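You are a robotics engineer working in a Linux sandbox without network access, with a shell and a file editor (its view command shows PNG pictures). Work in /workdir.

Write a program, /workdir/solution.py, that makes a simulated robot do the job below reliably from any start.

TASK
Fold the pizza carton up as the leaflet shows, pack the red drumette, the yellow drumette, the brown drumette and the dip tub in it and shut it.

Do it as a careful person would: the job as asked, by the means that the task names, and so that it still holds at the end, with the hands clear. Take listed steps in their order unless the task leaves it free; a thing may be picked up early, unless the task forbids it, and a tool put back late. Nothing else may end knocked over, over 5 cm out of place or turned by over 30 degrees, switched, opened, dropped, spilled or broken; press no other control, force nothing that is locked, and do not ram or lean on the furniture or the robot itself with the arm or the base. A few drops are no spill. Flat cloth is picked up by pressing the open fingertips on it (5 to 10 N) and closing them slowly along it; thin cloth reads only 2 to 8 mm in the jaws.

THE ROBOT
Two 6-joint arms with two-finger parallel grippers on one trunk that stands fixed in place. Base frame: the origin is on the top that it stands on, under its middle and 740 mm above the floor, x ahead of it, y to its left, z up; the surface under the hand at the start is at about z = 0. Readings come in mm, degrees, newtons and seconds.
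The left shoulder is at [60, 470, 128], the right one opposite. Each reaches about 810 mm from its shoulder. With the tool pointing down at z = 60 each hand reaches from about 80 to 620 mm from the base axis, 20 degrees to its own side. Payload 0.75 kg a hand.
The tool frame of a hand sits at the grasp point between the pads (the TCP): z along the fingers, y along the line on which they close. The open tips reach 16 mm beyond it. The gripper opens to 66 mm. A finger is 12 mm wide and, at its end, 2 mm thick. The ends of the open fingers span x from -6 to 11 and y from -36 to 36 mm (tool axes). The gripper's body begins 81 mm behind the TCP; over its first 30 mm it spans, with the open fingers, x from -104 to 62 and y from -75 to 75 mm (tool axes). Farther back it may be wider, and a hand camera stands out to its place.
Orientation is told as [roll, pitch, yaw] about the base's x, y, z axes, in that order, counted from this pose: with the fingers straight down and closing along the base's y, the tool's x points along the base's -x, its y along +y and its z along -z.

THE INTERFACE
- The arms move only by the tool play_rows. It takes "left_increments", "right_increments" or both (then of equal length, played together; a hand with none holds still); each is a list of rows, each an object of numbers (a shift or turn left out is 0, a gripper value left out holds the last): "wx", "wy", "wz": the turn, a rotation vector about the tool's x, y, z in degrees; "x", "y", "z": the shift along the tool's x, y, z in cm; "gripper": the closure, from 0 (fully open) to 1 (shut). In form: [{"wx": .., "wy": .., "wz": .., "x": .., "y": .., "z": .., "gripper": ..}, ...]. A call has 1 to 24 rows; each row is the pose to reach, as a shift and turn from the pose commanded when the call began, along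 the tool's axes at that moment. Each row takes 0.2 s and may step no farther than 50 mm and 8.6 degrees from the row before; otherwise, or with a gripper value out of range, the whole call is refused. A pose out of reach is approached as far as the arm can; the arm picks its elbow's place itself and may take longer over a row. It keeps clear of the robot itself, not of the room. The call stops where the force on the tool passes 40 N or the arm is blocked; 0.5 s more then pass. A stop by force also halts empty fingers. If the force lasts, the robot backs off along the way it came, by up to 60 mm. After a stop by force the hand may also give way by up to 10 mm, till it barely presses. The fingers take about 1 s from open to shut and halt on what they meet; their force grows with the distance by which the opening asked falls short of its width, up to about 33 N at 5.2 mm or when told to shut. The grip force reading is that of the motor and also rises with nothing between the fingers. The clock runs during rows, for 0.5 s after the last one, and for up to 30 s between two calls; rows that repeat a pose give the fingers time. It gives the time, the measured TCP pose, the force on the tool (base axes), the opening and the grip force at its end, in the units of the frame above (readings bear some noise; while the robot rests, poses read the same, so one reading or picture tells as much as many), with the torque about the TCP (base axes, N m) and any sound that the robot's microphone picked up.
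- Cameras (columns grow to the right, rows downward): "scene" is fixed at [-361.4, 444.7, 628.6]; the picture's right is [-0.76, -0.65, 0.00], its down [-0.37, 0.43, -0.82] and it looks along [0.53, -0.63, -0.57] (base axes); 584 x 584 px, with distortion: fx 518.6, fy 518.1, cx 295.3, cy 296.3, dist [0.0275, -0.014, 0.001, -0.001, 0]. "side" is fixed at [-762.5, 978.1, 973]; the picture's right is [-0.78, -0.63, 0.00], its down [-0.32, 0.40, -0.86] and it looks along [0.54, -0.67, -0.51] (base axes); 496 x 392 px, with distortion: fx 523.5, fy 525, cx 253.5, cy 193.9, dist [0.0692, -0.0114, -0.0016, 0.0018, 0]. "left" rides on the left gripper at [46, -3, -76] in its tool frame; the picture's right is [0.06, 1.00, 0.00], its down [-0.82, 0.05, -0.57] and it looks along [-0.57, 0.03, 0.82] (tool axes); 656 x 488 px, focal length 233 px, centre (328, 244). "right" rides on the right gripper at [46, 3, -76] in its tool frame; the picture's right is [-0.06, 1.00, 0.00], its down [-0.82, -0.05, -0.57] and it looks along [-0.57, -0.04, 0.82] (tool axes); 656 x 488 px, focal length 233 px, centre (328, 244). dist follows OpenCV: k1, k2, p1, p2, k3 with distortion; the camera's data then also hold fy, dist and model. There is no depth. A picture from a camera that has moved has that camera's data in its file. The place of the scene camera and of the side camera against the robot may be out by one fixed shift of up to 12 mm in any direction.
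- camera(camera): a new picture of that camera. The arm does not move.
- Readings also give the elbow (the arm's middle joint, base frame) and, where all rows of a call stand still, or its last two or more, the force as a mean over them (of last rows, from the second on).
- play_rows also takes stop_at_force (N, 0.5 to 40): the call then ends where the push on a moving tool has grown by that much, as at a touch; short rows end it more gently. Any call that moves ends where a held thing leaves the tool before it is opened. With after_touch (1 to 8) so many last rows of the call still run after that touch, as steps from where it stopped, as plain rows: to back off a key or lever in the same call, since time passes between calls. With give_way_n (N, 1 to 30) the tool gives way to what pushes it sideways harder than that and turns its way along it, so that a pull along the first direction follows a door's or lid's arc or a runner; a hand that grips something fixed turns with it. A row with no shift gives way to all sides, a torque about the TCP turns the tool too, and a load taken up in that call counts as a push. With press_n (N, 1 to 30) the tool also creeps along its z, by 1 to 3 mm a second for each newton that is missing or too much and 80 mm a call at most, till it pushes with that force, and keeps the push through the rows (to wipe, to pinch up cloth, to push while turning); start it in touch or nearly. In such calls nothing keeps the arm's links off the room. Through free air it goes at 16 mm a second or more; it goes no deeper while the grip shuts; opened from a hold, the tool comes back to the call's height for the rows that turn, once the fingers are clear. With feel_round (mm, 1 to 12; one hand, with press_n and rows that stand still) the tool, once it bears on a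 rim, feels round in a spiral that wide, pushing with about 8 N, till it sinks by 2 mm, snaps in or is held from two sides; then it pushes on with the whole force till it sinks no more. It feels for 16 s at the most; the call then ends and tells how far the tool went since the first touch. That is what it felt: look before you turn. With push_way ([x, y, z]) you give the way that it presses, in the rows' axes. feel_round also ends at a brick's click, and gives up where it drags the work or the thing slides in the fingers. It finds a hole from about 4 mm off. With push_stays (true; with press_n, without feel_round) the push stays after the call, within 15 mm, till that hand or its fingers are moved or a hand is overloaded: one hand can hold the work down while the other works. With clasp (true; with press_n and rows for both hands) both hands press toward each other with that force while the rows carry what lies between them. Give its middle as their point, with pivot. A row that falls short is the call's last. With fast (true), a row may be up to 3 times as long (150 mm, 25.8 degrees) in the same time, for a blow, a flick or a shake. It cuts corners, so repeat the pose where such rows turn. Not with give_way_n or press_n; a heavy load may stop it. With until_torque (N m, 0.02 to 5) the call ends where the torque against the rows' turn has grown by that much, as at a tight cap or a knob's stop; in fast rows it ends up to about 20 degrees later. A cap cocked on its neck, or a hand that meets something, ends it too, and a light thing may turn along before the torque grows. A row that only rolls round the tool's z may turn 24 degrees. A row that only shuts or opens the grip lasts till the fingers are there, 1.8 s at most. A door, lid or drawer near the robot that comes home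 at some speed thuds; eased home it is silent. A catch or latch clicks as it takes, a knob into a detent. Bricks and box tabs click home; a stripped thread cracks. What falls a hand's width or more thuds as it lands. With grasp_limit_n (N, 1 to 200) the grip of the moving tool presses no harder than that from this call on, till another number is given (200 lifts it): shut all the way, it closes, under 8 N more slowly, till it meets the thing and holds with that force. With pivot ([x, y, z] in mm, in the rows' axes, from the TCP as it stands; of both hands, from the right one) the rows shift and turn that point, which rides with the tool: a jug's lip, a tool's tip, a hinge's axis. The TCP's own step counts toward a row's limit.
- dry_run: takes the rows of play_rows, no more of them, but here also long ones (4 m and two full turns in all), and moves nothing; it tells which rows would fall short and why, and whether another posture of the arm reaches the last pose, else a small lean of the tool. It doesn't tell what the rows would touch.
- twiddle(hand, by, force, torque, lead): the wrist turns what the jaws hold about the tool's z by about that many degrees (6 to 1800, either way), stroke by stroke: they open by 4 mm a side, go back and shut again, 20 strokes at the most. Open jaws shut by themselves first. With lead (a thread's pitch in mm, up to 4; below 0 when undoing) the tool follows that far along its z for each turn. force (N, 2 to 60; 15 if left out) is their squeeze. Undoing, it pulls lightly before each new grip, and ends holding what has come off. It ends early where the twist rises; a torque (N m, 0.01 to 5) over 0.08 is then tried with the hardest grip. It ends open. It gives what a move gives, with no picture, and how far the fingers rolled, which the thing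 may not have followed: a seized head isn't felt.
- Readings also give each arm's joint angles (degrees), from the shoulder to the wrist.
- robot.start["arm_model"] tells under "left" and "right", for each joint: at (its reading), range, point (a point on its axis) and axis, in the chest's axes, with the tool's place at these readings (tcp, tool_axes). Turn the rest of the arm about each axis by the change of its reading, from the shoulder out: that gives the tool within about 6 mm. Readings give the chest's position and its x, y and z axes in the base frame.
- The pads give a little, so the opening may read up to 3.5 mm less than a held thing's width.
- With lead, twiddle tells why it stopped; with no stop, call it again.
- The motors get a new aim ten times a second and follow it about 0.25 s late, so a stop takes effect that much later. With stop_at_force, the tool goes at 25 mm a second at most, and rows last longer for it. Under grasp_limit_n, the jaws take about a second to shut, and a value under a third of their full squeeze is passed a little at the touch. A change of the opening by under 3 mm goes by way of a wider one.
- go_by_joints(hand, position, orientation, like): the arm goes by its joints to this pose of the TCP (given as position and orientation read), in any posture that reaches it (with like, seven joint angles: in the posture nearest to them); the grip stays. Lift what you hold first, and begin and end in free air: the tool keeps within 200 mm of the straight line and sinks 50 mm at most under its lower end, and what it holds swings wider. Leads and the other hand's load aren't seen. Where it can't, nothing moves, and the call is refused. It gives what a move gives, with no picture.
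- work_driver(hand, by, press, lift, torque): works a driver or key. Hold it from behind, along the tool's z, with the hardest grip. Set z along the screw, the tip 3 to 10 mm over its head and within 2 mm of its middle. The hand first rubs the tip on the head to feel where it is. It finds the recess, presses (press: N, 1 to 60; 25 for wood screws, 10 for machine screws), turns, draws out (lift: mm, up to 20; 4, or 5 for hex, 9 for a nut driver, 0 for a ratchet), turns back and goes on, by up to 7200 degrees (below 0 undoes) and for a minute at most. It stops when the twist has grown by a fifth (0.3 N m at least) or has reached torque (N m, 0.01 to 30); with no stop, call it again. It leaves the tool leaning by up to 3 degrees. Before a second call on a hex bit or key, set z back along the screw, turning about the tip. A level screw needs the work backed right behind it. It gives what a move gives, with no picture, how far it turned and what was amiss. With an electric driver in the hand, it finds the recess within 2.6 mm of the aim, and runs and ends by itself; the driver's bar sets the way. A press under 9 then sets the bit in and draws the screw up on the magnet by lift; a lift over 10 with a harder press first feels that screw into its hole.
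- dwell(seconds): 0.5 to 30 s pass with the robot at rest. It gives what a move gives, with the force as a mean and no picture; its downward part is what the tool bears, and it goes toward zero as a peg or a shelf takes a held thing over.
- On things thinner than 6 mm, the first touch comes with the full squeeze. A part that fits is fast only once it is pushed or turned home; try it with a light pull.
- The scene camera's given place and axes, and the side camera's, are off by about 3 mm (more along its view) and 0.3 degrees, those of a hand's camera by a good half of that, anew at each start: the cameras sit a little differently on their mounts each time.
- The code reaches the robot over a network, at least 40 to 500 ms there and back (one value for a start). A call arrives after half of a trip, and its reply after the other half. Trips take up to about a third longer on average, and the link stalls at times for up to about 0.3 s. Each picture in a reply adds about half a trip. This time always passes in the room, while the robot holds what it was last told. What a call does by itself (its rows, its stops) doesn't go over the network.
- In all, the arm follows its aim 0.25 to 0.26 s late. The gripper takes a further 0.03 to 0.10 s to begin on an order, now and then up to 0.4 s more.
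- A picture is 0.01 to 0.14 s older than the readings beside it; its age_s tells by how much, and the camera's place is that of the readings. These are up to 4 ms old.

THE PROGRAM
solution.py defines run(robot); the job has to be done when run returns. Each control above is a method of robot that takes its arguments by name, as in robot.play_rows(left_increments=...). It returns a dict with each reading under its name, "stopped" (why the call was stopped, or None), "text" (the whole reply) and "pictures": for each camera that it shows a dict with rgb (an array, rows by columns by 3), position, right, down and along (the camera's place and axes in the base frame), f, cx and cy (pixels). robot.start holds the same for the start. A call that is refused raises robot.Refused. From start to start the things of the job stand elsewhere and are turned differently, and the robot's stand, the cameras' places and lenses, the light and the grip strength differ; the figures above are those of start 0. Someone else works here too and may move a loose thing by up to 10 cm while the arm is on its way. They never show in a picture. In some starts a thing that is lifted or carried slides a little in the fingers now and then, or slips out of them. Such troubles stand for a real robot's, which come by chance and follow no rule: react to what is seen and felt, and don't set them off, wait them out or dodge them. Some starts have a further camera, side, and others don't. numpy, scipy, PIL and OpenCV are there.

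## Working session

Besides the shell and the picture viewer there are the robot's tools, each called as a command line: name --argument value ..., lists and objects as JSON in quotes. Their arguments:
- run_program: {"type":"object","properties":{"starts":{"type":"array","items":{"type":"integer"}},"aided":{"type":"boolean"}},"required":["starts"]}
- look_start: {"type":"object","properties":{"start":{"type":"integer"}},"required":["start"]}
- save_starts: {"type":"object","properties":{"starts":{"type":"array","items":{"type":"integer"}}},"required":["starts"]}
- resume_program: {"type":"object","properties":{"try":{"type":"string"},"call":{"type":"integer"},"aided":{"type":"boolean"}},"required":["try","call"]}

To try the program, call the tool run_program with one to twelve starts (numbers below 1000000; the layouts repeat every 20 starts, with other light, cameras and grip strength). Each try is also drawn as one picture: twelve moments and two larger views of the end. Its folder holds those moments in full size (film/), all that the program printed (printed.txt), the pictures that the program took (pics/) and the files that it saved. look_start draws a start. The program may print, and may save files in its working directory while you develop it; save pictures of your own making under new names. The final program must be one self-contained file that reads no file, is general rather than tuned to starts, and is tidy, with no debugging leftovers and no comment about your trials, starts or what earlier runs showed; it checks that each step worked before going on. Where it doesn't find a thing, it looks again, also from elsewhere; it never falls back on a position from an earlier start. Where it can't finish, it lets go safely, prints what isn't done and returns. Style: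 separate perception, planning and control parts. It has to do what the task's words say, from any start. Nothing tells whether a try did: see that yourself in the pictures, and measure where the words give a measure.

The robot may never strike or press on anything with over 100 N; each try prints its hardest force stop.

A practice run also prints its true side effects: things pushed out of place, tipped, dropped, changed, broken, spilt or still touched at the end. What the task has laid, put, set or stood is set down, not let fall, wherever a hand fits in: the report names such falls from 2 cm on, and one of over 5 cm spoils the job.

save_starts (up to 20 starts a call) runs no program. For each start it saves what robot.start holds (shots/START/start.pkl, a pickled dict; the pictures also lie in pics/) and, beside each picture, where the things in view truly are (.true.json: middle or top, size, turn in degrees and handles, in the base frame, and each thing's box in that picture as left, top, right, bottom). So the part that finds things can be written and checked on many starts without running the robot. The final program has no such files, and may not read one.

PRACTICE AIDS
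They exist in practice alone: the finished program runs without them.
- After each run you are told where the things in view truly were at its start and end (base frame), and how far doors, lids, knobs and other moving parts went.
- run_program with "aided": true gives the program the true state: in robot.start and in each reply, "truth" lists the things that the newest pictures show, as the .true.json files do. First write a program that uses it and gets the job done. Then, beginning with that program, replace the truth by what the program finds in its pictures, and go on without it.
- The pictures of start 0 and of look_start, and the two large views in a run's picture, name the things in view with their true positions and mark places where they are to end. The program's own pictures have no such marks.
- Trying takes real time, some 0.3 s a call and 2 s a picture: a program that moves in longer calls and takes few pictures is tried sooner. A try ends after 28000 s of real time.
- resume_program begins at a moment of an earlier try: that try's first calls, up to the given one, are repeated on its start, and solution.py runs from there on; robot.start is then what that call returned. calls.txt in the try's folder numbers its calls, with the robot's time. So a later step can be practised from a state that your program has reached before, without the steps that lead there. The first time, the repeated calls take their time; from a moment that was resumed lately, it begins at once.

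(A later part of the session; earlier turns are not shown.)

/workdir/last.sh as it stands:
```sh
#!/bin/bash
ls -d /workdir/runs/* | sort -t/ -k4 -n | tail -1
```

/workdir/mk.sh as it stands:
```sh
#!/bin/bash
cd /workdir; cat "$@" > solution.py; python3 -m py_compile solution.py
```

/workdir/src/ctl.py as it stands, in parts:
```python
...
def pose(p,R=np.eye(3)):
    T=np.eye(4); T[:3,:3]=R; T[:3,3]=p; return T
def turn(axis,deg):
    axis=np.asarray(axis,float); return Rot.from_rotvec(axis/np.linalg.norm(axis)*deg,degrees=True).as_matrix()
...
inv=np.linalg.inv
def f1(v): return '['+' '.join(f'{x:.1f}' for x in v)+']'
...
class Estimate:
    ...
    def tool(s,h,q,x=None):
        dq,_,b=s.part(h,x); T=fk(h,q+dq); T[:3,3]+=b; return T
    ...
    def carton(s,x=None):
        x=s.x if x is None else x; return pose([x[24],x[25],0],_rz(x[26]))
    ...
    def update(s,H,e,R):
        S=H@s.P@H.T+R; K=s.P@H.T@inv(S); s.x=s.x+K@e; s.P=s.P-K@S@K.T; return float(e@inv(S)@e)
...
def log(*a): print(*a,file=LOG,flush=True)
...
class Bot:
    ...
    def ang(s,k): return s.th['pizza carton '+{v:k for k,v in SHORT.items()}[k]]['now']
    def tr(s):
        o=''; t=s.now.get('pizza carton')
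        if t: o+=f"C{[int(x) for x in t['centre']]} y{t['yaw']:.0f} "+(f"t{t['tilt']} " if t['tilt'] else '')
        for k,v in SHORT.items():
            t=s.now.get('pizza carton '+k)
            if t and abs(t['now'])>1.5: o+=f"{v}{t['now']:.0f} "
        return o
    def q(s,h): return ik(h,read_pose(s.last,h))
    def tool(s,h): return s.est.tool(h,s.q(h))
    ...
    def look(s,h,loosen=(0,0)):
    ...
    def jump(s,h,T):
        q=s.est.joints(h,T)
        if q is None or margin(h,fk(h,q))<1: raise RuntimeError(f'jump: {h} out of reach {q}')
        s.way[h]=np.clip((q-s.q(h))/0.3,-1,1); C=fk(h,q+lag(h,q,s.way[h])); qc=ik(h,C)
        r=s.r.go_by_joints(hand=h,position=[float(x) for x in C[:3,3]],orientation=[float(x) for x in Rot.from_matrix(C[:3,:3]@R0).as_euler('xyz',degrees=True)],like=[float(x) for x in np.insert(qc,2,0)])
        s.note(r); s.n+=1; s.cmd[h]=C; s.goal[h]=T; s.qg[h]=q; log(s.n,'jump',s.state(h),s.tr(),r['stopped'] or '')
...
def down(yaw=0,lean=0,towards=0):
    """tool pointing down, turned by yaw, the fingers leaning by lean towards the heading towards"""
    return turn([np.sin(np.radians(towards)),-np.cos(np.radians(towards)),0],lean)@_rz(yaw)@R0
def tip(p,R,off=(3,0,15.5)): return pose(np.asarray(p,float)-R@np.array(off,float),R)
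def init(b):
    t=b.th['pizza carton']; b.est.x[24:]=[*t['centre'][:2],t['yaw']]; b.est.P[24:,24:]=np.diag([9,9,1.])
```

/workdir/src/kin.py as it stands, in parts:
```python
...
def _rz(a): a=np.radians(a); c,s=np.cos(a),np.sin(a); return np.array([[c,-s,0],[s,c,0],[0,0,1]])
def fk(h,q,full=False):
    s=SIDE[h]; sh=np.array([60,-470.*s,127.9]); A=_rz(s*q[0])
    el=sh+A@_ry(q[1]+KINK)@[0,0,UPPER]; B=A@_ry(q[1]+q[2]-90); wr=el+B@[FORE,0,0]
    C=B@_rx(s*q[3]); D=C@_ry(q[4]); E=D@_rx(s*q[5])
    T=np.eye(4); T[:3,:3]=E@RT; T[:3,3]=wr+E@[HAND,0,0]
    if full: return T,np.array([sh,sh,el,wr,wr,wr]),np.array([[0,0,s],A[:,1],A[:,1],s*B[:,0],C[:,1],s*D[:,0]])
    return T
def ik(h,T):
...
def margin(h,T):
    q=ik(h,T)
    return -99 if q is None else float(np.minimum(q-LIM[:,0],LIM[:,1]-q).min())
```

```bash
cd /workdir; tail -n +7 $(./last.sh)/log.txt | grep -v 'jump\|look' | cut -c1-200
```

```text
press roll -2.6 p[-111.1 -3.6 16.5] C[142, -191, 2] y-159  o63.9 g0.1 Fz27.7
near roll -1.9 p[-112.0 -3.7 16.7] C[143, -191, 2] y-159  o61.3 g1.3 Fz18.5
shut roll -1.6 p[-111.6 -4.4 16.9] C[144, -190, 2] y-159  o59.7 g12.1 Fz17.8
roll roll 11.7 p[-104.1 -8.4 21.4] C[150, -183, 2] y-159  o35.2 g0.9 Fz14.1
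roll roll 21.6 p[-91.2 -10.0 17.5] C[156, -179, 2] y-160  o0.1 g0.0 Fz19.7
roll roll 32.7 p[-83.6 -11.5 15.4] C[152, -179, 2] y-159  o0.1 g0.0 Fz23.6
roll roll 42.9 p[-80.3 -11.6 13.6] C[152, -179, 2] y-159  o0.1 g0.1 Fz29.9
hold roll 43.1 p[-79.8 -11.6 13.5] C[151, -179, 2] y-160  o0.1 g0.1 Fz28.1
open roll 1.0 p[-115.9 -11.2 18.3] C[146, -183, 2] y-159  o61.2 g0.0 Fz24.4
shut roll 0.5 p[-111.1 -11.1 18.0] C[146, -183, 2] y-159  o51.0 g0.1 Fz18.6
roll roll 21.4 p[-93.5 -11.5 22.2] C[147, -182, 2] y-159  o25.4 g0.0 Fz15.9
roll roll 46.6 p[-79.3 -11.6 13.3] C[152, -180, 2] y-159  o0.0 g0.1 Fz17.9
hold roll 47.3 p[-78.9 -11.5 12.9] C[152, -180, 2] y-159  o0.0 g0.1 Fz28.2
open roll 1.9 p[-112.9 -11.1 18.7] C[145, -184, 2] y-159  o58.6 g0.0 Fz27.7
w45 roll 1.4 p[-104.9 -10.9 18.4] C[145, -184, 2] y-160  o43.4 g0.1 Fz18.1
w38 roll 1.4 p[-100.5 -11.0 18.3] C[144, -184, 2] y-160  o37.0 g0.1 Fz21.6
w31 roll 0.9 p[-96.0 -10.9 18.1] C[143, -185, 2] y-160  o29.7 g0.1 Fz19.4
w24 roll 0.9 p[-92.1 -10.7 18.1] C[142, -185, 2] y-160  o23.9 g0.1 Fz20.3
w17 roll 1.2 p[-88.4 -11.2 18.1] C[142, -185, 2] y-160  o16.4 g0.1 Fz19.7
w10 roll 1.0 p[-84.6 -10.9 18.0] C[141, -185, 2] y-160  o9.6 g0.6 Fz21.1
hold roll 1.1 p[-84.4 -10.9 17.9] C[141, -185, 2] y-160  o9.6 g0.4 Fz25.7
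open roll -1.5 p[-96.9 -9.9 18.8] C[157, -180, 2] y-160  o58.9 g0.1 Fz14.9
hold roll -1.0 p[-99.9 -10.6 18.4] C[159, -177, 2] y-160  o58.9 g0.3 Fz24.6
32 up R[-97.0 -3.6 73.7] e[11.0 -0.6 -13.7] r[-0.2 0.3 -0.2] F[0.4 -0.3 -3.7] o64.0 g0.0 C[161, -178, 2] y-160  
C[161, -178, 2] y-160 
```

```bash
cd /workdir; ls runs | tail -3; cat src/ctl.py | sed -n 45,135p
```

```text
018_start0
019_start17
020_start17
        s.cmd={h:read_pose(s.last,h) for h in HANDS}; s.goal={h:s.tool(h) for h in HANDS}; s.w={h:OPEN for h in HANDS}; s.way={h:np.zeros(6) for h in HANDS}; s.qg={h:s.q(h) for h in HANDS}
    def note(s,r):
        if 'left_position' in r: s.last=r
        s.now={}
        for t in r.get('truth') or []: s.th[t['name']]=t; s.now[t['name']]=t
    def ang(s,k): return s.th['pizza carton '+{v:k for k,v in SHORT.items()}[k]]['now']
    def tr(s):
        o=''; t=s.now.get('pizza carton')
        if t: o+=f"C{[int(x) for x in t['centre']]} y{t['yaw']:.0f} "+(f"t{t['tilt']} " if t['tilt'] else '')
        for k,v in SHORT.items():
            t=s.now.get('pizza carton '+k)
            if t and abs(t['now'])>1.5: o+=f"{v}{t['now']:.0f} "
        return o
    def q(s,h): return ik(h,read_pose(s.last,h))
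    def tool(s,h): return s.est.tool(h,s.q(h))
    def cam(s,c):
        r=s.r.camera(camera=c); s.n+=1; s.note(r); return r['pictures'][c]
    def look(s,h,loosen=(0,0)):
        s.est.loosen(*loosen); pic=s.cam(h); v=View(pic)
        q=ik(h,cam_pose(pic)@inv(s.est.mount[h]))
        T,H,about,diff=s.est.predict(h,q); sig=np.sqrt(np.diag(H@s.est.P@H.T))+[1,1,1,.4,.4,.4]
        T2,qual,n,info=align(v,T,sig,about)
        if T2 is None or qual<0.3: log(s.n,'look failed',qual,n); return
        m=s.est.update(H,diff(T2),info['cov']+np.diag([.4,.4,.4,.15,.15,.15])**2)
        log(s.n,f'look {h} q{qual:.2f} n{n:.0f} m{m:.1f} d{f1(diff(T2))} carton{f1(s.est.x[24:])}',s.tr())
        for k in HANDS: s.goal[k]=s.est.tool(k,s.qg[k])
    def jump(s,h,T):
        q=s.est.joints(h,T)
        if q is None or margin(h,fk(h,q))<1: raise RuntimeError(f'jump: {h} out of reach {q}')
        s.way[h]=np.clip((q-s.q(h))/0.3,-1,1); C=fk(h,q+lag(h,q,s.way[h])); qc=ik(h,C)
        r=s.r.go_by_joints(hand=h,position=[float(x) for x in C[:3,3]],orientation=[float(x) for x in Rot.from_matrix(C[:3,:3]@R0).as_euler('xyz',degrees=True)],like=[float(x) for x in np.insert(qc,2,0)])
        s.note(r); s.n+=1; s.cmd[h]=C; s.goal[h]=T; s.qg[h]=q; log(s.n,'jump',s.state(h),s.tr(),r['stopped'] or '')
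    def state(s,h):
        r=s.last; Ci=inv(s.est.carton()); T=s.tool(h); e=Ci[:3,:3]@(T[:3,3]-s.goal[h][:3,3])
        return f" {h[0].upper()}{f1((Ci@T)[:3,3])} e{f1(e)} r{f1(Ci[:3,:3]@rotvec(T[:3,:3]@s.goal[h][:3,:3].T))} F{f1(Ci[:3,:3]@r[h+'_wrist_force'])} o{r[h+'_opening']} g{r[h+'_gripper_force']}"
    def path(s,h,ways,step,astep,snap=False):
        T,w=s.goal[h],s.w[h]; out=[]
        for way in ways:
            T1=T if way[0] is None else way[0]; w1=w if len(way)<2 or way[1] is None else way[1]; st=way[2] if len(way)>2 else step
            rv=rotvec(T[:3,:3].T@T1[:3,:3]); d=T1[:3,3]-T[:3,3]
            n=int(max(1,np.ceil(np.linalg.norm(d)/st-1e-6),np.ceil(np.linalg.norm(rv)/astep)))
            out+=[(pose(T[:3,3]+d*i/n,T[:3,:3]@Rot.from_rotvec(rv*i/n,degrees=True).as_matrix()),w1 if w1==0 or snap else w+(w1-w)*i/n) for i in range(1,n+1)]
            T,w=T1,w1
        return out
    def go(s,tag='',step=25,astep=6,left=None,right=None,quiet=False,**opt):
        P={h:s.path(h,w,step,astep) for h,w in(('left',left),('right',right)) if w}
        n=max(map(len,P.values())); Q={}
        for h in P:
            P[h]+=[P[h][-1]]*(n-len(P[h])); Q[h]=[s.est.joints(h,T) for T,_ in P[h]]
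            for q in Q[h]:
                if q is None or (q<LIM[:,0]+1).any() or (q>LIM[:,1]-1).any(): raise RuntimeError(f'{tag}: {h} out of reach {q}')
        for i in range(0,n,24):
            a={}; ends={}
            for h in P:
                rows=[]; w0=s.w[h]
                for q,(T,w) in zip(Q[h][i:i+24],P[h][i:i+24]):
                    s.way[h]=np.clip(s.way[h]+(q-s.qg[h])/0.15,-1,1); s.qg[h]=q
                    C=fk(h,q+lag(h,q,s.way[h]*s.ff)); D=inv(s.cmd[h])@C
                    row=dict(zip(('wx','wy','wz','x','y','z'),map(float,np.r_[rotvec(D[:3,:3]),D[:3,3]/10])))
                    if abs(w-w0)>1e-6: row['gripper']=float(np.clip(1-w/OPEN,0,1)); w0=w
                    rows.append(row)
                a[h+'_increments']=rows; ends[h]=(C,T,w)
            r=s.r.play_rows(**a,**opt); s.n+=1; s.note(r); o=f'{s.n} {tag}'
            for h in P:
                s.cmd[h],s.goal[h],s.w[h]=ends[h]; o+=s.state(h)
            extra={k:str(v)[:100] for k,v in r.items() if k not in('text','truth','pictures','time_s') and not k.startswith(('left_','right_','chest','left joints','right joints','stops so','stopped in')) and v}
            if not quiet or extra: log(o,s.tr(),extra or '')
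            if r['stopped']:
                for h in P: s.cmd[h]=read_pose(r,h); s.goal[h]=s.tool(h); s.qg[h]=s.q(h)
                break
        return r
def travel(b,tag='',**goals):
    """joint-space move; goals: hand=(T,width)"""
    W={}
    for h,g in goals.items():
        qa,qb=ik(h,b.goal[h]),ik(h,g[0])
        if qb is None: raise RuntimeError(f'{tag}: {h} out of reach')
        n=1
        while True:
            Ts=[fk(h,qa+(qb-qa)*i/n) for i in range(n+1)]
            if all(np.linalg.norm(A[:3,3]-B[:3,3])<40 and np.linalg.norm(rotvec(A[:3,:3].T@B[:3,:3]))<7.4 for A,B in zip(Ts,Ts[1:])): break
            n+=1
        W[h]=[(T,g[1] if len(g)>1 else None,45) for T in Ts[1:]]
    return b.go(tag,quiet=True,**W)
def down(yaw=0,lean=0,towards=0):
    """tool pointing down, turned by yaw, the fingers leaning by lean towards the heading towards"""
    return turn([np.sin(np.radians(towards)),-np.cos(np.radians(towards)),0],lean)@_rz(yaw)@R0
def tip(p,R,off=(3,0,15.5)): return pose(np.asarray(p,float)-R@np.array(off,float),R)
def init(b):
    t=b.th['pizza carton']; b.est.x[24:]=[*t['centre'][:2],t['yaw']]; b.est.P[24:,24:]=np.diag([9,9,1.])
```

```bash
cd /workdir; cat > src/fold0.py <<'E'
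EDGE={'LS':((-91.5,0),180,48),'RS':((91.5,0),0,48),'LW':((-86.5,232),180,37.5),'RW':((86.5,232),0,37.5),'FL':((0,298.3),90,37.7),'IW':((0,-141.2),-90,45.3)}
class Crease:
    """frame of a crease: x outward, y along, z up"""
    def __init__(s,b,name,h='right',flip=None,along=0):
        s.b,s.name,s.h=b,name,h; p,hd,s.L=EDGE[name]; s.F=b.est.carton()@pose([*p,0],_rz(hd))@pose([0,along,0]); s.d=61-s.L
        best=max((min(margin(h,s.P(a,50,yaw=y)) for a in(-3,20,40)),y) for y in(90,270)); s.yaw=best[1] if flip is None else flip; log(name,'margin',best)
    def P(s,phi,w=66,z=3,x=None,yaw=None):
        R=turn([0,-1,0],phi)@down(yaw or s.yaw); sg=-np.sign(R[0,1])
        return s.F@tip([-s.d if x is None else x,0,z],R,(3,sg*w/2,15.5))
    def G(s,th,r=25):
        R=turn([0,-1,0],th-90); return s.F@pose(np.array([0,0,1.5])+R@[0,0,r],R@down(s.yaw))
    def go(s,tag,ways,press=None,**k):
        b=s.b
        if press: k.update(press_n=press,push_way=[float(v) for v in b.goal[s.h][:3,:3].T@[0,0,-1]])
        r=b.go(tag,quiet=True,**{s.h:ways},**k); T=inv(s.F)@b.tool(s.h); h=s.h
        log(tag,f"roll {np.degrees(np.arcsin(T[0,2])):.1f} p{f1(T[:3,3])} {b.tr()} o{r[h+'_opening']} g{r[h+'_gripper_force']} Fz{r[h+'_wrist_force'][2]} M{(s.F[:3,:3].T@r[h+'_wrist_torque'])[1]:.2f}")
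        return r[h+'_opening']
    def lift(s,lean=-3.7,soft=6,hard=13,press=22,top=40):
        P=s.P; s.b.jump(s.h,P(lean,66,70))
        s.b.go('down',quiet=True,**{s.h:[(P(lean,66,15),66),(P(lean),66,4)]})
        s.go('press',[(None,)]*4,press)
        w=s.go('shut',[(P(lean,60),0)],press,grasp_limit_n=soft)
        w=s.go('roll',[(P(0,w),0)],press,astep=1.5)
        w=s.go('hard',[(None,)]*2,press,grasp_limit_n=hard)
        for a in (8,16,top):
            w=s.go('roll',[(P(a,w-(3 if a>20 else 0)),0)],press,astep=2.5)
            if w<s.L-4: return None
        return w
    def leave(s):
        b=s.b; T=b.goal[s.h].copy(); T[2,3]+=70
        b.go('up',quiet=True,**{s.h:[(T,66)]})
E
cat > exp/e9.py <<'E'
def run(robot):
    b=Bot(robot); init(b); C=b.est.carton()
    for p,R in (((0,20,130),down(200,15,0)),((-40,0,90),down(130,10,-90)),((-60,30,90),down(290,15,90))):
        b.jump('right',C@pose(p,R)); b.look('right')
    for name,kw in (('LS',{}),('RS',dict(hard=15,press=24))):
        c=Crease(b,name); P=c.P; go=c.go
        w=c.lift(**kw)
        if w:
            go('hold',[(None,)]*15,15)
            go('open',[(P(40,w+5),w+5),(P(15,62),62),(P(-2,62),62)],press=12,astep=5)
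            w=go('shut',[(P(-2,57),0)],grasp_limit_n=10,press=20)
            for a in (20,45): w=go('roll',[(P(a,w-3),0)],astep=4,press=20)
            go('hold',[(None,)]*15,15)
            go('open',[(P(45,w+5),w+5),(P(15,60),60),(P(-2,60),60)],press=12,astep=5)
            for w in (45,38,31,24,17,10): go(f'w{w}',[(P(-2,w),w),(None,)],press=20,step=2,grasp_limit_n=200)
            go('hold',[(None,)]*15,15)
            go('open',[(P(-2,60),60)],press=12,step=4)
            go('hold',[(None,)]*15)
        c.leave()
        b.jump('right',C@pose((0,20,130),down(200,15,0))); b.look('right',(10,5))
E
./mk.sh src/kin.py src/vis0.py src/vis1.py src/ctl.py src/fold0.py exp/e9.py
```

```text
(no output)
```

run_program --starts '[17]' --aided true

```text
start 17: the program ran to its end; ended at 36 s after 26 calls; force stops 3, the hardest at 47 N; side effects: none; picture: runs/021_start17/film.png
truly, at the start (base frame, mm): pizza carton middle [142.0, -191.0, 2.0], turned -159.0 degrees; red drumette middle [309.0, 193.0, 18.0], turned -4.0 degrees; pizza carton inside top [143.0, -193.0, 3.0], turned -159.0 degrees; yellow drumette middle [309.0, 130.0, 19.0], turned 178.0 degrees; brown drumette middle [310.0, 70.0, 18.0], turned 4.0 degrees; dip tub middle [354.0, -98.0, 17.0], turned -83.0 degrees; leaflet middle [525.0, -262.0, 133.0], turned -99.0 degrees; oblong dish middle [310.0, 131.0, 6.0], turned 0.0 degrees; pizza carton left back ear middle [289.0, -254.0, 2.0], turned to 0.0 degrees (shut 90.0, open 0.0); pizza carton left side middle [251.0, -150.0, 2.0], turned to 0.0 degrees (shut 90.0, open 0.0); pizza carton left lid wing middle [319.0, -359.0, 2.0], turned to 0.0 degrees (shut 90.0, open 0.0); pizza carton left front ear middle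 [211.0, -45.0, 2.0], turned to -0.0 degrees (shut 90.0, open 0.0); pizza carton back wall middle [181.0, -295.0, 2.0], turned to -0.0 degrees (shut 90.0, open 0.0); pizza carton lid middle [219.0, -394.0, 2.0], turned to 0.0 degrees (shut 90.0, open 0.0); pizza carton inner wall middle [84.0, -37.0, 2.0], turned to 0.0 degrees (shut 90.0, open 0.0); pizza carton wall top middle [94.0, -62.0, 2.0], turned to -0.0 degrees (shut 90.0, open 0.0)
truly, at the end (base frame, mm): pizza carton middle [159.0, -174.0, 2.0], turned -161.0 degrees; red drumette middle [309.0, 193.0, 18.0], turned -4.0 degrees; pizza carton inside top [159.0, -175.0, 3.0], turned -161.0 degrees; yellow drumette middle [309.0, 130.0, 19.0], turned 178.0 degrees; brown drumette middle [310.0, 70.0, 18.0], turned 4.0 degrees; dip tub middle [354.0, -98.0, 17.0], turned -83.0 degrees; pizza carton back wall middle [195.0, -279.0, 2.0], turned to -0.0 degrees (shut 90.0, open 0.0); pizza carton right side middle [49.0, -211.0, 2.0], turned to 0.0 degrees (shut 90.0, open 0.0); pizza carton right back ear middle [85.0, -316.0, 2.0], turned to 0.8 degrees (shut 90.0, open 0.0); pizza carton left side middle [268.0, -136.0, 2.0], turned to 0.1 degrees (shut 90.0, open 0.0); pizza carton front wall middle [123.0, -69.0, 2.0], turned to 0.2 degrees (shut 90.0, open 0.0); pizza carton left back ear middle [304.0, -241.0, 2.0], turned to 0.2 degrees (shut 90.0, open 0.0); oblong dish middle [310.0, 131.0, 6.0], turned 0.0 degrees; pizza carton wall top middle [114.0, -43.0, 2.0], turned to -0.0 degrees (shut 90.0, open 0.0); pizza carton right front ear middle [13.0, -105.0, 2.0], turned to 0.1 degrees (shut 90.0, open 0.0); pizza carton lid middle [229.0, -378.0, 2.0], turned to 0.0 degrees (shut 90.0, open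 0.0)
truly, parts that move: pizza carton left back ear turns from 90 (shut) to 0 (open) degrees: 0 at the start, 0 to 0.2 on the way, 0.2 at the end; pizza carton left side turns from 90 (shut) to 0 (open) degrees: 0 at the start, 0 to 4.7 on the way, 0.1 at the end; pizza carton left lid wing turns from 90 (shut) to 0 (open) degrees: 0 at the start, 0 to 0 on the way, 0 at the end; pizza carton left front ear turns from 90 (shut) to 0 (open) degrees: -0 at the start, -0 to -0 on the way, 0 at the end; pizza carton back wall turns from 90 (shut) to 0 (open) degrees: -0 at the start, -0 to 0.1 on the way, -0 at the end; pizza carton lid turns from 90 (shut) to 0 (open) degrees: 0 at the start, 0 to 0 on the way, 0 at the end; pizza carton inner wall turns from 90 (shut) to 0 (open) degrees: 0 at the start, 0 to 0 on the way, -0 at the end; pizza carton wall top turns from 90 (shut) to 0 (open) degrees: -0 at the start, -0 to -0 on the way, -0 at the end
```

```bash
cd /workdir; tail -n +7 $(./last.sh)/log.txt | grep -v 'jump' | cut -c1-200
```

```text
LS margin (40.39970001248963, 90)
press roll -3.3 p[20.6 2.5 16.7] C[142, -191, 2] y-159  o64.1 g0.1 Fz29.2 M-0.64
shut roll -2.6 p[21.7 3.0 16.3] C[143, -191, 2] y-159  o55.6 g0.1 Fz8.0 M0.33
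roll roll 1.8 p[20.4 3.2 18.4] C[142, -191, 2] y-159 LS5  o54.1 g4.6 Fz26.3 M1.04
hard roll 1.9 p[20.1 3.3 18.5] C[142, -191, 2] y-159 LS5  o53.8 g11.7 Fz21.5 M0.75
roll roll 9.9 p[14.0 6.6 21.1] C[144, -187, 2] y-159  o38.9 g0.4 Fz18.0 M0.45
16 look right q0.52 n57 m2.0 d[2.8 6.4 2.6 -0.3 -0.1 -0.0] carton[147.3 -187.8 -159.6] C[147, -185, 2] y-159 
RS margin (37.81152775261987, 270)
19 press R[112.8 -3.7 16.6] e[0.4 -0.7 0.3] r[-0.2 0.1 0.5] F[0.4 2.0 9.2] o65.9 g0.1 C[147, -185, 2] y-159  {'stopped': 'stopped in row 4 (right hand): the force on the tool passed its limit at 47 N 
press roll -3.8 p[21.3 -3.7 16.6] C[147, -185, 2] y-159  o65.9 g0.1 Fz9.2 M-0.39
shut roll -3.8 p[17.9 -3.1 17.0] C[153, -184, 2] y-160  o48.6 g0.0 Fz-0.2 M-0.00
21 roll R[105.3 -6.9 17.5] e[2.5 -3.9 -1.0] r[-1.7 0.6 -0.4] F[-1.2 -0.1 3.7] o39.5 g2.2 C[159, -178, 2] y-161  {'stopped': 'stopped in row 3 (right hand): the force on the tool passed its limit at 40
roll roll -0.6 p[13.8 -6.9 17.5] C[159, -178, 2] y-161  o39.5 g2.2 Fz3.7 M0.06
hard roll -0.8 p[12.7 -10.3 17.3] C[159, -174, 2] y-161  o39.5 g1.4 Fz30.7 M0.46
23 roll R[103.1 -11.2 18.1] e[7.2 -8.2 -3.0] r[-2.7 7.7 -1.1] F[-1.3 -2.1 0.7] o38.5 g0.0 C[159, -174, 2] y-161  {'stopped': 'stopped in row 2 (right hand): the force on the tool passed its limit at 4
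roll roll 0.3 p[11.6 -11.2 18.1] C[159, -174, 2] y-161  o38.5 g0.0 Fz0.7 M-0.03
26 look right q0.52 n62 m4.0 d[1.8 15.2 5.5 -0.2 -0.6 1.7] carton[159.8 -176.6 -161.5] C[159, -174, 2] y-161 
```

```bash
cd /workdir
cat > exp/e10.py <<'E'
import pickle
def run(robot):
    b=Bot(robot); init(b); C=b.est.carton(); data=[]; rng=np.random.default_rng(2)
    for p,R in (((0,20,130),down(200,15,0)),((-40,0,90),down(130,10,-90))):
        b.jump('right',C@pose(p,R)); b.look('right')
    def rec(h): data.append((h,ik(h,b.cmd[h]),b.q(h),b.last[h+'_wrist_force'],b.last[h+'_wrist_torque']))
    for h,p,R in (('right',(200,-330,0),down(0,0)),('right',(30,-200,3),down(90,15,0)),('right',(260,-200,3),down(40,25,90))):
        b.jump(h,tip(np.array(p)+[0,0,60],R)); rec(h)
        z=min((R@[3,s*33,0])[2]-(R@[3,0,0])[2] for s in(1,-1)); p=np.array([p[0],p[1],3-z])
        for d in ((0,0,10),(0,0,0),(0,0,-1.5),(0,0,-3),(2,0,-3),(-2,0,-3),(0,3,-3),(0,-3,-3),(0,0,-4),(0,0,-1),(0,0,40)):
            r=b.go(str(d),**{h:[(tip(p+d,R),66,6),(None,),(None,)]})
            if r['stopped']: break
            rec(h)
    pickle.dump(data,open('J.pkl','wb'))
E
./mk.sh src/kin.py src/vis0.py src/vis1.py src/ctl.py exp/e10.py
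```

```text
(no output)
```

run_program --starts '[17]' --aided true

```text
start 17: the program ran to its end; ended at 62 s after 40 calls; force stops 0; side effects: none; picture: runs/022_start17/film.png
truly, at the start (base frame, mm): pizza carton middle [142.0, -191.0, 2.0], turned -159.0 degrees; red drumette middle [309.0, 193.0, 18.0], turned -4.0 degrees; pizza carton inside top [143.0, -193.0, 3.0], turned -159.0 degrees; yellow drumette middle [309.0, 130.0, 19.0], turned 178.0 degrees; brown drumette middle [310.0, 70.0, 18.0], turned 4.0 degrees; dip tub middle [354.0, -98.0, 17.0], turned -83.0 degrees; leaflet middle [525.0, -262.0, 133.0], turned -99.0 degrees; oblong dish middle [310.0, 131.0, 6.0], turned 0.0 degrees; pizza carton left back ear middle [289.0, -254.0, 2.0], turned to 0.0 degrees (shut 90.0, open 0.0); pizza carton left side middle [251.0, -150.0, 2.0], turned to 0.0 degrees (shut 90.0, open 0.0); pizza carton left lid wing middle [319.0, -359.0, 2.0], turned to 0.0 degrees (shut 90.0, open 0.0); pizza carton left front ear middle [211.0, -45.0, 2.0], turned to -0.0 degrees (shut 90.0, open 0.0); pizza carton back wall middle [181.0, -295.0, 2.0], turned to -0.0 degrees (shut 90.0, open 0.0); pizza carton lid middle [219.0, -394.0, 2.0], turned to 0.0 degrees (shut 90.0, open 0.0); pizza carton inner wall middle [84.0, -37.0, 2.0], turned to 0.0 degrees (shut 90.0, open 0.0); pizza carton wall top middle [94.0, -62.0, 2.0], turned to -0.0 degrees (shut 90.0, open 0.0)
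truly, at the end (base frame, mm): pizza carton middle [146.0, -185.0, 2.0], turned -160.0 degrees; red drumette middle [309.0, 193.0, 18.0], turned -4.0 degrees; pizza carton inside top [146.0, -187.0, 3.0], turned -160.0 degrees; yellow drumette middle [309.0, 130.0, 19.0], turned 178.0 degrees; brown drumette middle [310.0, 70.0, 18.0], turned 4.0 degrees; dip tub middle [354.0, -98.0, 17.0], turned -83.0 degrees; pizza carton left side middle [254.0, -145.0, 2.0], turned to 0.0 degrees (shut 90.0, open 0.0); pizza carton left back ear middle [292.0, -249.0, 2.0], turned to 0.4 degrees (shut 90.0, open 0.0); pizza carton back wall middle [184.0, -289.0, 2.0], turned to 0.0 degrees (shut 90.0, open 0.0); pizza carton left lid wing middle [320.0, -355.0, 2.0], turned to 0.1 degrees (shut 90.0, open 0.0); pizza carton left front ear middle [215.0, -40.0, 2.0], turned to 0.0 degrees (shut 90.0, open 0.0); pizza carton lid middle [220.0, -388.0, 2.0], turned to -0.0 degrees (shut 90.0, open 0.0); pizza carton front wall middle [108.0, -81.0, 2.0], turned to 0.0 degrees (shut 90.0, open 0.0); oblong dish middle [310.0, 131.0, 6.0], turned 0.0 degrees; pizza carton wall top middle [98.0, -55.0, 2.0], turned to -0.0 degrees (shut 90.0, open 0.0); pizza carton right side middle [37.0, -225.0, 2.0], turned to -0.1 degrees (shut 90.0, open 0.0)
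truly, parts that move: pizza carton left back ear turns from 90 (shut) to 0 (open) degrees: 0 at the start, 0 to 0.4 on the way, 0.4 at the end; pizza carton left side turns from 90 (shut) to 0 (open) degrees: 0 at the start, 0 to 0 on the way, 0 at the end; pizza carton left lid wing turns from 90 (shut) to 0 (open) degrees: 0 at the start, 0 to 0.1 on the way, 0.1 at the end; pizza carton left front ear turns from 90 (shut) to 0 (open) degrees: -0 at the start, -0 to -0 on the way, 0 at the end; pizza carton back wall turns from 90 (shut) to 0 (open) degrees: -0 at the start, -0.1 to 0.1 on the way, 0 at the end; pizza carton lid turns from 90 (shut) to 0 (open) degrees: 0 at the start, 0 to 0.1 on the way, -0 at the end; pizza carton inner wall turns from 90 (shut) to 0 (open) degrees: 0 at the start, 0 to 0 on the way, -0 at the end; pizza carton wall top turns from 90 (shut) to 0 (open) degrees: -0 at the start, -0 to -0 on the way, -0 at the end
```

```bash
cd /workdir; tail -n +5 $(./last.sh)/log.txt | cut -c1-110; cat > tmp/t6.py <<'E'
import pickle,sys,numpy as np
exec(open('/workdir/src/kin.py').read())
np.set_printoptions(precision=2,suppress=True,linewidth=200)
D=pickle.load(open(sys.argv[1]+'/J.pkl','rb')); E=[];TAU=[];L=[]
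for h,c,q,F,M in D:
    T,P,A=fk(h,q,True); tau=np.array([A[j]@(np.cross((T[:3,3]-P[j])/1000,F)+M) for j in range(6)])
    masses=((P[2],.5,2),(P[3],.5,3),((P[3]+T[:3,3])/2,1.,6))
    L.append([sum(m*np.cross(p-P[j],[0,0,-1])@A[j] for p,m,last in masses if j<last)/600 for j in range(6)])
    E.append(c-q); TAU.append(tau)
E,TAU,L=map(np.array,(E,TAU,L))
for j in range(6):
    A=np.c_[TAU[:,j],L[:,j]]; x=np.linalg.lstsq(A,E[:,j],rcond=1e-3)[0]; print(j,x,'K',57.3/x[0],'res',np.std(E[:,j]-A@x),'range',np.ptp(E[:,j]))
E
python3 tmp/t6.py $(./last.sh)
```

```text
5 jump  R[-9.6 147.3 75.7] e[-0.8 -1.0 0.2] r[-0.1 0.2 -0.2] F[-2.6 -1.9 -0.1] o66.1 g0.2 C[142, -191, 2] y-15
6 (0, 0, 10) R[-9.0 149.4 28.5] e[-0.2 1.1 -0.0] r[0.2 0.0 0.2] F[-1.5 0.2 2.7] o66.1 g0.0 C[142, -191, 2] y-1
7 (0, 0, 0) R[-9.5 149.3 18.3] e[-0.7 1.0 -0.2] r[0.1 0.1 0.2] F[-1.8 -0.4 5.2] o66.1 g0.0 C[142, -191, 2] y-1
8 (0, 0, -1.5) R[-9.5 149.2 18.0] e[-0.8 0.9 1.0] r[0.1 0.2 0.3] F[2.7 0.9 24.4] o65.5 g0.0 C[142, -191, 2] y-
9 (0, 0, -3) R[-9.5 149.2 17.9] e[-0.8 0.9 2.4] r[0.1 0.2 0.3] F[2.6 1.4 26.7] o65.5 g0.1 C[142, -191, 2] y-15
10 (2, 0, -3) R[-9.7 149.1 18.0] e[1.0 0.1 2.5] r[0.1 0.2 0.3] F[10.4 2.2 19.6] o65.9 g0.0 C[143, -191, 2] y-1
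11 (-2, 0, -3) R[-9.4 148.8 18.2] e[-2.5 1.1 2.7] r[0.1 0.7 0.6] F[-4.9 2.6 9.1] o66.0 g0.0 C[142, -191, 2] y-
12 (0, 3, -3) R[-10.4 147.6 18.2] e[-0.6 2.0 2.7] r[0.1 0.4 0.5] F[9.2 6.7 18.6] o66.0 g0.1 C[143, -190, 2] y-
13 (0, -3, -3) R[-10.4 149.9 18.5] e[-2.7 -1.2 3.0] r[-0.4 0.8 -0.1] F[-3.2 -4.5 6.3] o65.2 g0.0 C[144, -191, 
14 (0, 0, -4) R[-10.5 149.7 18.1] e[-1.8 1.4 3.6] r[-0.1 0.8 -0.1] F[9.9 7.0 22.3] o66.0 g0.6 C[144, -191, 2] 
15 (0, 0, -1) R[-8.4 149.1 19.3] e[0.4 0.8 1.8] r[0.2 0.2 -0.2] F[1.3 0.4 -3.0] o66.0 g0.1 C[144, -191, 2] y-1
16 (0, 0, 40) R[-8.0 148.6 58.3] e[0.8 0.3 -0.2] r[0.1 -0.0 0.1] F[0.2 -0.6 -3.8] o66.0 g0.2 C[144, -191, 2] y
17 jump  R[110.7 -37.5 77.5] e[-0.2 0.5 -0.5] r[0.3 -0.2 -0.1] F[-0.9 3.4 -0.8] o66.0 g0.1 C[144, -191, 2] y-1
18 (0, 0, 10) R[111.5 -38.2 35.9] e[0.6 -0.2 -0.6] r[0.2 0.1 0.1] F[-0.5 -1.2 2.3] o66.0 g0.1 C[144, -191, 2] 
19 (0, 0, 0) R[111.4 -39.1 26.0] e[0.6 -1.1 -0.5] r[0.2 0.1 0.5] F[-0.9 -0.7 2.4] o66.0 g0.1 C[144, -191, 2] y
20 (0, 0, -1.5) R[111.4 -38.8 25.1] e[0.6 -0.9 0.1] r[0.2 0.1 0.5] F[0.3 -0.9 2.9] o66.0 g0.0 C[144, -191, 2] 
21 (0, 0, -3) R[111.5 -38.9 24.3] e[0.7 -0.9 0.8] r[0.1 0.1 0.5] F[1.1 0.9 10.7] o65.8 g0.0 C[144, -191, 2] y-
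22 (2, 0, -3) R[111.2 -38.7 24.1] e[2.2 -1.5 0.6] r[-0.1 -0.3 0.4] F[4.4 -2.6 10.6] o66.1 g0.0 C[144, -191, 2]
23 (-2, 0, -3) R[111.7 -38.7 24.4] e[-1.0 -0.1 0.9] r[0.0 0.1 0.1] F[-1.3 5.8 6.2] o65.5 g0.2 C[144, -191, 2] 
24 (0, 3, -3) R[109.9 -41.1 24.4] e[0.1 -0.3 0.9] r[0.1 -0.0 0.3] F[2.2 5.7 6.8] o65.8 g0.1 C[144, -189, 2] y-
25 (0, -3, -3) R[110.9 -37.3 24.7] e[-1.0 -2.2 1.2] r[-0.8 0.2 0.1] F[-0.4 -6.0 1.9] o65.8 g0.1 C[145, -191, 2
26 (0, 0, -4) R[110.5 -39.9 24.2] e[-0.4 -2.0 1.7] r[-0.4 0.2 0.3] F[1.0 8.2 9.7] o65.6 g0.1 C[144, -189, 2] y
27 (0, 0, -1) R[110.9 -39.4 25.6] e[0.0 -1.5 0.1] r[-0.1 -0.1 0.1] F[0.1 -1.0 -3.1] o66.3 g0.1 C[144, -189, 2]
28 (0, 0, 40) R[111.9 -38.0 66.7] e[1.0 -0.0 0.2] r[-0.2 -0.3 -0.1] F[-0.2 0.7 -3.1] o66.3 g0.1 C[144, -189, 2
29 jump  R[-107.9 51.3 77.7] e[0.1 -0.4 -0.2] r[-0.1 -0.0 0.2] F[-3.9 -1.3 0.3] o66.3 g0.0 C[144, -189, 2] y-1
30 (0, 0, 10) R[-108.9 53.0 37.2] e[-1.0 1.4 -1.3] r[0.3 -0.1 -0.2] F[-0.5 0.1 2.3] o66.3 g0.0 C[144, -189, 2]
31 (0, 0, 0) R[-108.6 52.3 30.2] e[-0.7 0.7 1.6] r[-0.1 0.1 -0.1] F[1.5 0.8 8.5] o66.1 g0.0 C[145, -189, 2] y-
32 (0, 0, -1.5) R[-108.6 52.4 30.1] e[-0.7 0.8 3.0] r[-0.2 0.1 -0.2] F[2.8 2.6 11.7] o65.8 g0.0 C[145, -189, 2
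33 (0, 0, -3) R[-109.5 51.8 29.8] e[-1.6 0.2 4.2] r[-0.3 0.2 -0.4] F[4.5 3.0 14.8] o65.7 g0.0 C[145, -188, 2] 
34 (2, 0, -3) R[-111.4 51.1 30.0] e[-1.6 -1.2 4.4] r[-0.4 0.3 -0.3] F[7.6 3.5 11.1] o65.2 g0.0 C[147, -186, 2]
35 (-2, 0, -3) R[-110.0 49.4 30.1] e[-4.0 -1.5 4.6] r[-0.2 1.0 -0.1] F[-5.0 -0.5 2.9] o65.8 g0.0 C[145, -186, 
36 (0, 3, -3) R[-112.1 47.6 29.8] e[-3.1 -1.2 4.2] r[-0.3 0.5 -0.5] F[7.3 3.9 11.4] o65.7 g0.0 C[146, -184, 2]
37 (0, -3, -3) R[-108.6 51.6 30.5] e[-1.7 -2.8 4.9] r[-0.2 0.6 0.2] F[-4.0 -2.8 2.0] o66.0 g0.0 C[145, -187, 2
38 (0, 0, -4) R[-110.8 49.7 29.8] e[-2.9 -1.9 5.3] r[-0.4 0.9 -0.5] F[7.3 5.3 13.3] o65.4 g0.1 C[146, -184, 2]
39 (0, 0, -1) R[-110.0 50.1 30.5] e[-2.0 -1.5 2.9] r[-0.1 0.5 0.3] F[-1.8 -0.3 -0.8] o65.8 g0.1 C[146, -185, 2
40 (0, 0, 40) R[-106.8 50.1 68.6] e[1.1 -1.5 0.1] r[-0.1 0.0 0.0] F[-0.1 0.3 -3.0] o65.9 g0.1 C[146, -185, 2] 
0 [-0.39  0.  ] K -147.8944494955081 res 0.17597258722020181 range 1.1033715167808467
1 [-0.38 -1.17] K -149.3646850993133 res 0.5115371334297392 range 2.8842831093365273
2 [-0.23 -0.53] K -250.19916806654817 res 0.22599202079372957 range 1.3882467626563937
3 [-0.3  -7.14] K -190.9163458424471 res 0.19325627363656755 range 1.2366997608800219
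4 [-0.23 -3.71] K -251.76829955178255 res 0.27147451285845753 range 1.1901979398030562
5 [-2.54  0.  ] K -22.581909378039388 res 0.35981097274732204 range 1.6209552953077306
```

```bash
cd /workdir; cat > exp/e11.py <<'E'
def trial(b,name,lean,d,soft,hard,press,drag,astep,sink=0):
    c=Crease(b,name); c.d=d; P=c.P; h='right'; w0=min(66,c.L+d+5); out=[]
    def go(ways,pr=press,**k):
        if pr: k.update(press_n=pr,push_way=[float(v) for v in b.goal[h][:3,:3].T@[0,0,-1]])
        r=b.go('',quiet=True,right=ways,**k); T=inv(c.F)@b.tool(h)
        out.append(f"r{np.degrees(np.arcsin(T[0,2])):.1f} a{b.ang(name):.1f} o{r[h+'_opening']} g{r[h+'_gripper_force']} F{r[h+'_wrist_force'][2]:.0f}")
        return r[h+'_opening']
    b.go('down',quiet=True,right=[(P(lean,w0,15),w0),(P(lean,w0),w0,4)])
    z=3-sink
    go([(P(lean,w0,z),w0)]+[(None,)]*3)
    w=go([(P(lean,c.L+d,z),0)],grasp_limit_n=soft)
    w=go([(P(-1.5,w,z),0)],astep=1.5)
    w=go([(None,)]*2,grasp_limit_n=hard)
    w=go([(P(14,w,z,-d-drag),0)],astep=astep)
    log(name,lean,d,soft,hard,press,drag,astep,sink,'|',' | '.join(out[1:]))
    if w>c.L-3: go([(P(-2,w,z,-d-drag),0)],astep=5)
    T=b.goal[h].copy(); T[2,3]+=50; b.go('up',quiet=True,right=[(T,66)],grasp_limit_n=200)
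    b.jump(h,P(0,66,80)); b.look(h,(8,3))
def run(robot):
    b=Bot(robot); init(b); C=b.est.carton()
    for p,R in (((0,20,130),down(200,15,0)),((-40,0,90),down(130,10,-90)),((-60,30,90),down(290,15,90))):
        b.jump('right',C@pose(p,R)); b.look('right')
    for a in ((-4,13,6,13,18,10,2.5),(-4,13,6,10,18,10,2.5),(-4,13,6,17,18,10,2.5),(-4,4,6,13,16,0,2.5),(-4,4,6,13,16,10,2.5),(-4,4,6,17,16,10,5),
              (-4,13,6,13,0,10,2.5,5),(-4,4,6,13,0,10,2.5,5),(-4,4,6,17,0,0,5,5),(-4,13,6,10,0,0,2.5,6)):
        trial(b,'LS',*a)
E
./mk.sh src/kin.py src/vis0.py src/vis1.py src/ctl.py src/fold0.py exp/e11.py
```

```text
(no output)
```

run_program --starts '[17]' --aided true

```text
start 17: the program ran to its end; ended at 134 s after 98 calls; force stops 0; side effects: none; picture: runs/023_start17/film.png
truly, at the start (base frame, mm): pizza carton middle [142.0, -191.0, 2.0], turned -159.0 degrees; red drumette middle [309.0, 193.0, 18.0], turned -4.0 degrees; pizza carton inside top [143.0, -193.0, 3.0], turned -159.0 degrees; yellow drumette middle [309.0, 130.0, 19.0], turned 178.0 degrees; brown drumette middle [310.0, 70.0, 18.0], turned 4.0 degrees; dip tub middle [354.0, -98.0, 17.0], turned -83.0 degrees; leaflet middle [525.0, -262.0, 133.0], turned -99.0 degrees; oblong dish middle [310.0, 131.0, 6.0], turned 0.0 degrees; pizza carton left back ear middle [289.0, -254.0, 2.0], turned to 0.0 degrees (shut 90.0, open 0.0); pizza carton left side middle [251.0, -150.0, 2.0], turned to 0.0 degrees (shut 90.0, open 0.0); pizza carton left lid wing middle [319.0, -359.0, 2.0], turned to 0.0 degrees (shut 90.0, open 0.0); pizza carton left front ear middle [211.0, -45.0, 2.0], turned to -0.0 degrees (shut 90.0, open 0.0); pizza carton back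 wall middle [181.0, -295.0, 2.0], turned to -0.0 degrees (shut 90.0, open 0.0); pizza carton lid middle [219.0, -394.0, 2.0], turned to 0.0 degrees (shut 90.0, open 0.0); pizza carton inner wall middle [84.0, -37.0, 2.0], turned to 0.0 degrees (shut 90.0, open 0.0); pizza carton wall top middle [94.0, -62.0, 2.0], turned to -0.0 degrees (shut 90.0, open 0.0)
truly, at the end (base frame, mm): pizza carton middle [26.0, -282.0, 2.0], turned -140.0 degrees; red drumette middle [309.0, 193.0, 18.0], turned -4.0 degrees; pizza carton inside top [27.0, -283.0, 3.0], turned -140.0 degrees; yellow drumette middle [309.0, 130.0, 19.0], turned 178.0 degrees; brown drumette middle [310.0, 70.0, 18.0], turned 4.0 degrees; dip tub middle [354.0, -98.0, 17.0], turned -83.0 degrees; pizza carton left side middle [114.0, -207.0, 6.0], turned to 10.3 degrees (shut 90.0, open 0.0); pizza carton left back ear middle [185.0, -291.0, 6.0], turned to 0.2 degrees (shut 90.0, open 0.0); pizza carton left front ear middle [41.0, -122.0, 6.0], turned to 0.1 degrees (shut 90.0, open 0.0); oblong dish middle [310.0, 131.0, 6.0], turned 0.0 degrees; pizza carton back wall middle [98.0, -366.0, 2.0], turned to -0.0 degrees (shut 90.0, open 0.0); pizza carton front wall middle [-46.0, -198.0, 2.0], turned to 0.4 degrees (shut 90.0, open 0.0); pizza carton wall top middle [-64.0, -177.0, 2.0], turned to -0.1 degrees (shut 90.0, open 0.0); pizza carton left lid wing middle [248.0, -381.0, 2.0], turned to 1.0 degrees (shut 90.0, open 0.0); pizza carton inner wall middle [-81.0, -156.0, 2.0], turned to -0.0 degrees (shut 90.0, open 0.0); pizza carton lid middle [166.0, -447.0, 2.0], turned to 0.0 degrees (shut 90.0, open 0.0)
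truly, parts that move: pizza carton left back ear turns from 90 (shut) to 0 (open) degrees: 0 at the start, 0 to 0.3 on the way, 0.2 at the end; pizza carton left side turns from 90 (shut) to 0 (open) degrees: 0 at the start, 0 to 33 on the way, 10.3 at the end; pizza carton left lid wing turns from 90 (shut) to 0 (open) degrees: 0 at the start, 0 to 1 on the way, 1 at the end; pizza carton left front ear turns from 90 (shut) to 0 (open) degrees: -0 at the start, -0 to 0.1 on the way, 0.1 at the end; pizza carton back wall turns from 90 (shut) to 0 (open) degrees: -0 at the start, -0 to 1.4 on the way, -0 at the end; pizza carton lid turns from 90 (shut) to 0 (open) degrees: 0 at the start, 0 to 0 on the way, 0 at the end; pizza carton inner wall turns from 90 (shut) to 0 (open) degrees: 0 at the start, 0 to 0 on the way, -0 at the end; pizza carton wall top turns from 90 (shut) to 0 (open) degrees: -0 at the start, -0.1 to -0 on the way, -0.1 at the end
```

```bash
cd /workdir; tail -n +7 $(./last.sh)/log.txt | grep -v 'jump\|margin\|look right' | cut -c1-220
```

```text
LS -4 13 6 13 18 10 2.5 0 | r-3.2 a0.0 o54.1 g1.6 F4 | r0.3 a3.6 o49.7 g6.2 F18 | r0.5 a3.8 o49.3 g12.8 F20 | r16.9 a21.2 o48.6 g10.3 F24
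LS -4 13 6 10 18 10 2.5 0 | r-3.1 a4.0 o54.3 g1.5 F3 | r-0.1 a7.4 o48.1 g4.9 F17 | r0.1 a7.6 o47.9 g10.1 F19 | r16.8 a24.8 o47.2 g9.4 F22
LS -4 13 6 17 18 10 2.5 0 | r-3.0 a8.3 o51.2 g3.7 F4 | r0.3 a11.7 o45.7 g8.0 F19 | r0.5 a11.9 o45.4 g15.7 F20 | r16.7 a28.2 o44.7 g15.5 F24
LS -4 4 6 13 16 0 2.5 0 | r-3.3 a9.0 o46.1 g5.2 F4 | r-0.0 a12.0 o45.7 g3.9 F20 | r0.1 a12.2 o45.3 g12.6 F17 | r15.2 a27.3 o44.9 g11.9 F21
LS -4 4 6 13 16 10 2.5 0 | r-3.4 a9.3 o45.5 g8.7 F2 | r-0.2 a12.6 o44.7 g4.4 F22 | r0.0 a12.7 o43.8 g11.8 F15 | r16.3 a28.9 o43.5 g10.9 F20
LS -4 4 6 17 16 10 5 0 | r-3.4 a10.7 o44.1 g4.9 F1 | r-0.2 a14.1 o41.8 g6.8 F18 | r0.3 a14.6 o41.4 g16.3 F17 | r16.5 a30.8 o41.1 g15.0 F20
LS -4 13 6 13 0 10 2.5 5 | r-2.9 a10.9 o56.1 g1.2 F4 | r-0.7 a14.0 o47.0 g4.0 F6 | r-0.3 a15.5 o42.5 g11.5 F8 | r15.2 a32.9 o36.1 g12.4 F11
71 look failed 0.14353798929805173 30.648945109328057
LS -4 4 6 13 0 10 2.5 5 | r-3.3 a4.5 o45.3 g0.7 F5 | r-1.2 a4.5 o29.6 g1.2 F6 | r-0.7 a4.5 o11.9 g0.1 F3 | r14.2 a4.7 o0.0 g9.2 F1
80 look failed 0.18282898261093858 22.905213855296942
LS -4 4 6 17 0 0 5 5 | r-3.0 a10.1 o45.9 g1.3 F2 | r-1.1 a10.1 o26.8 g0.3 F0 | r-1.1 a10.1 o1.9 g0.2 F0 | r14.0 a10.1 o0.1 g9.5 F1
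89 look failed 0.05808406520316968 23.87995567484327
LS -4 13 6 10 0 0 2.5 6 | r-3.0 a10.3 o56.4 g1.8 F4 | r-1.0 a10.3 o40.1 g0.7 F2 | r-0.7 a10.3 o26.9 g1.2 F2 | r13.8 a10.3 o0.3 g25.6 F-1
98 look failed 0.20220843771677627 22.946952895728295
```

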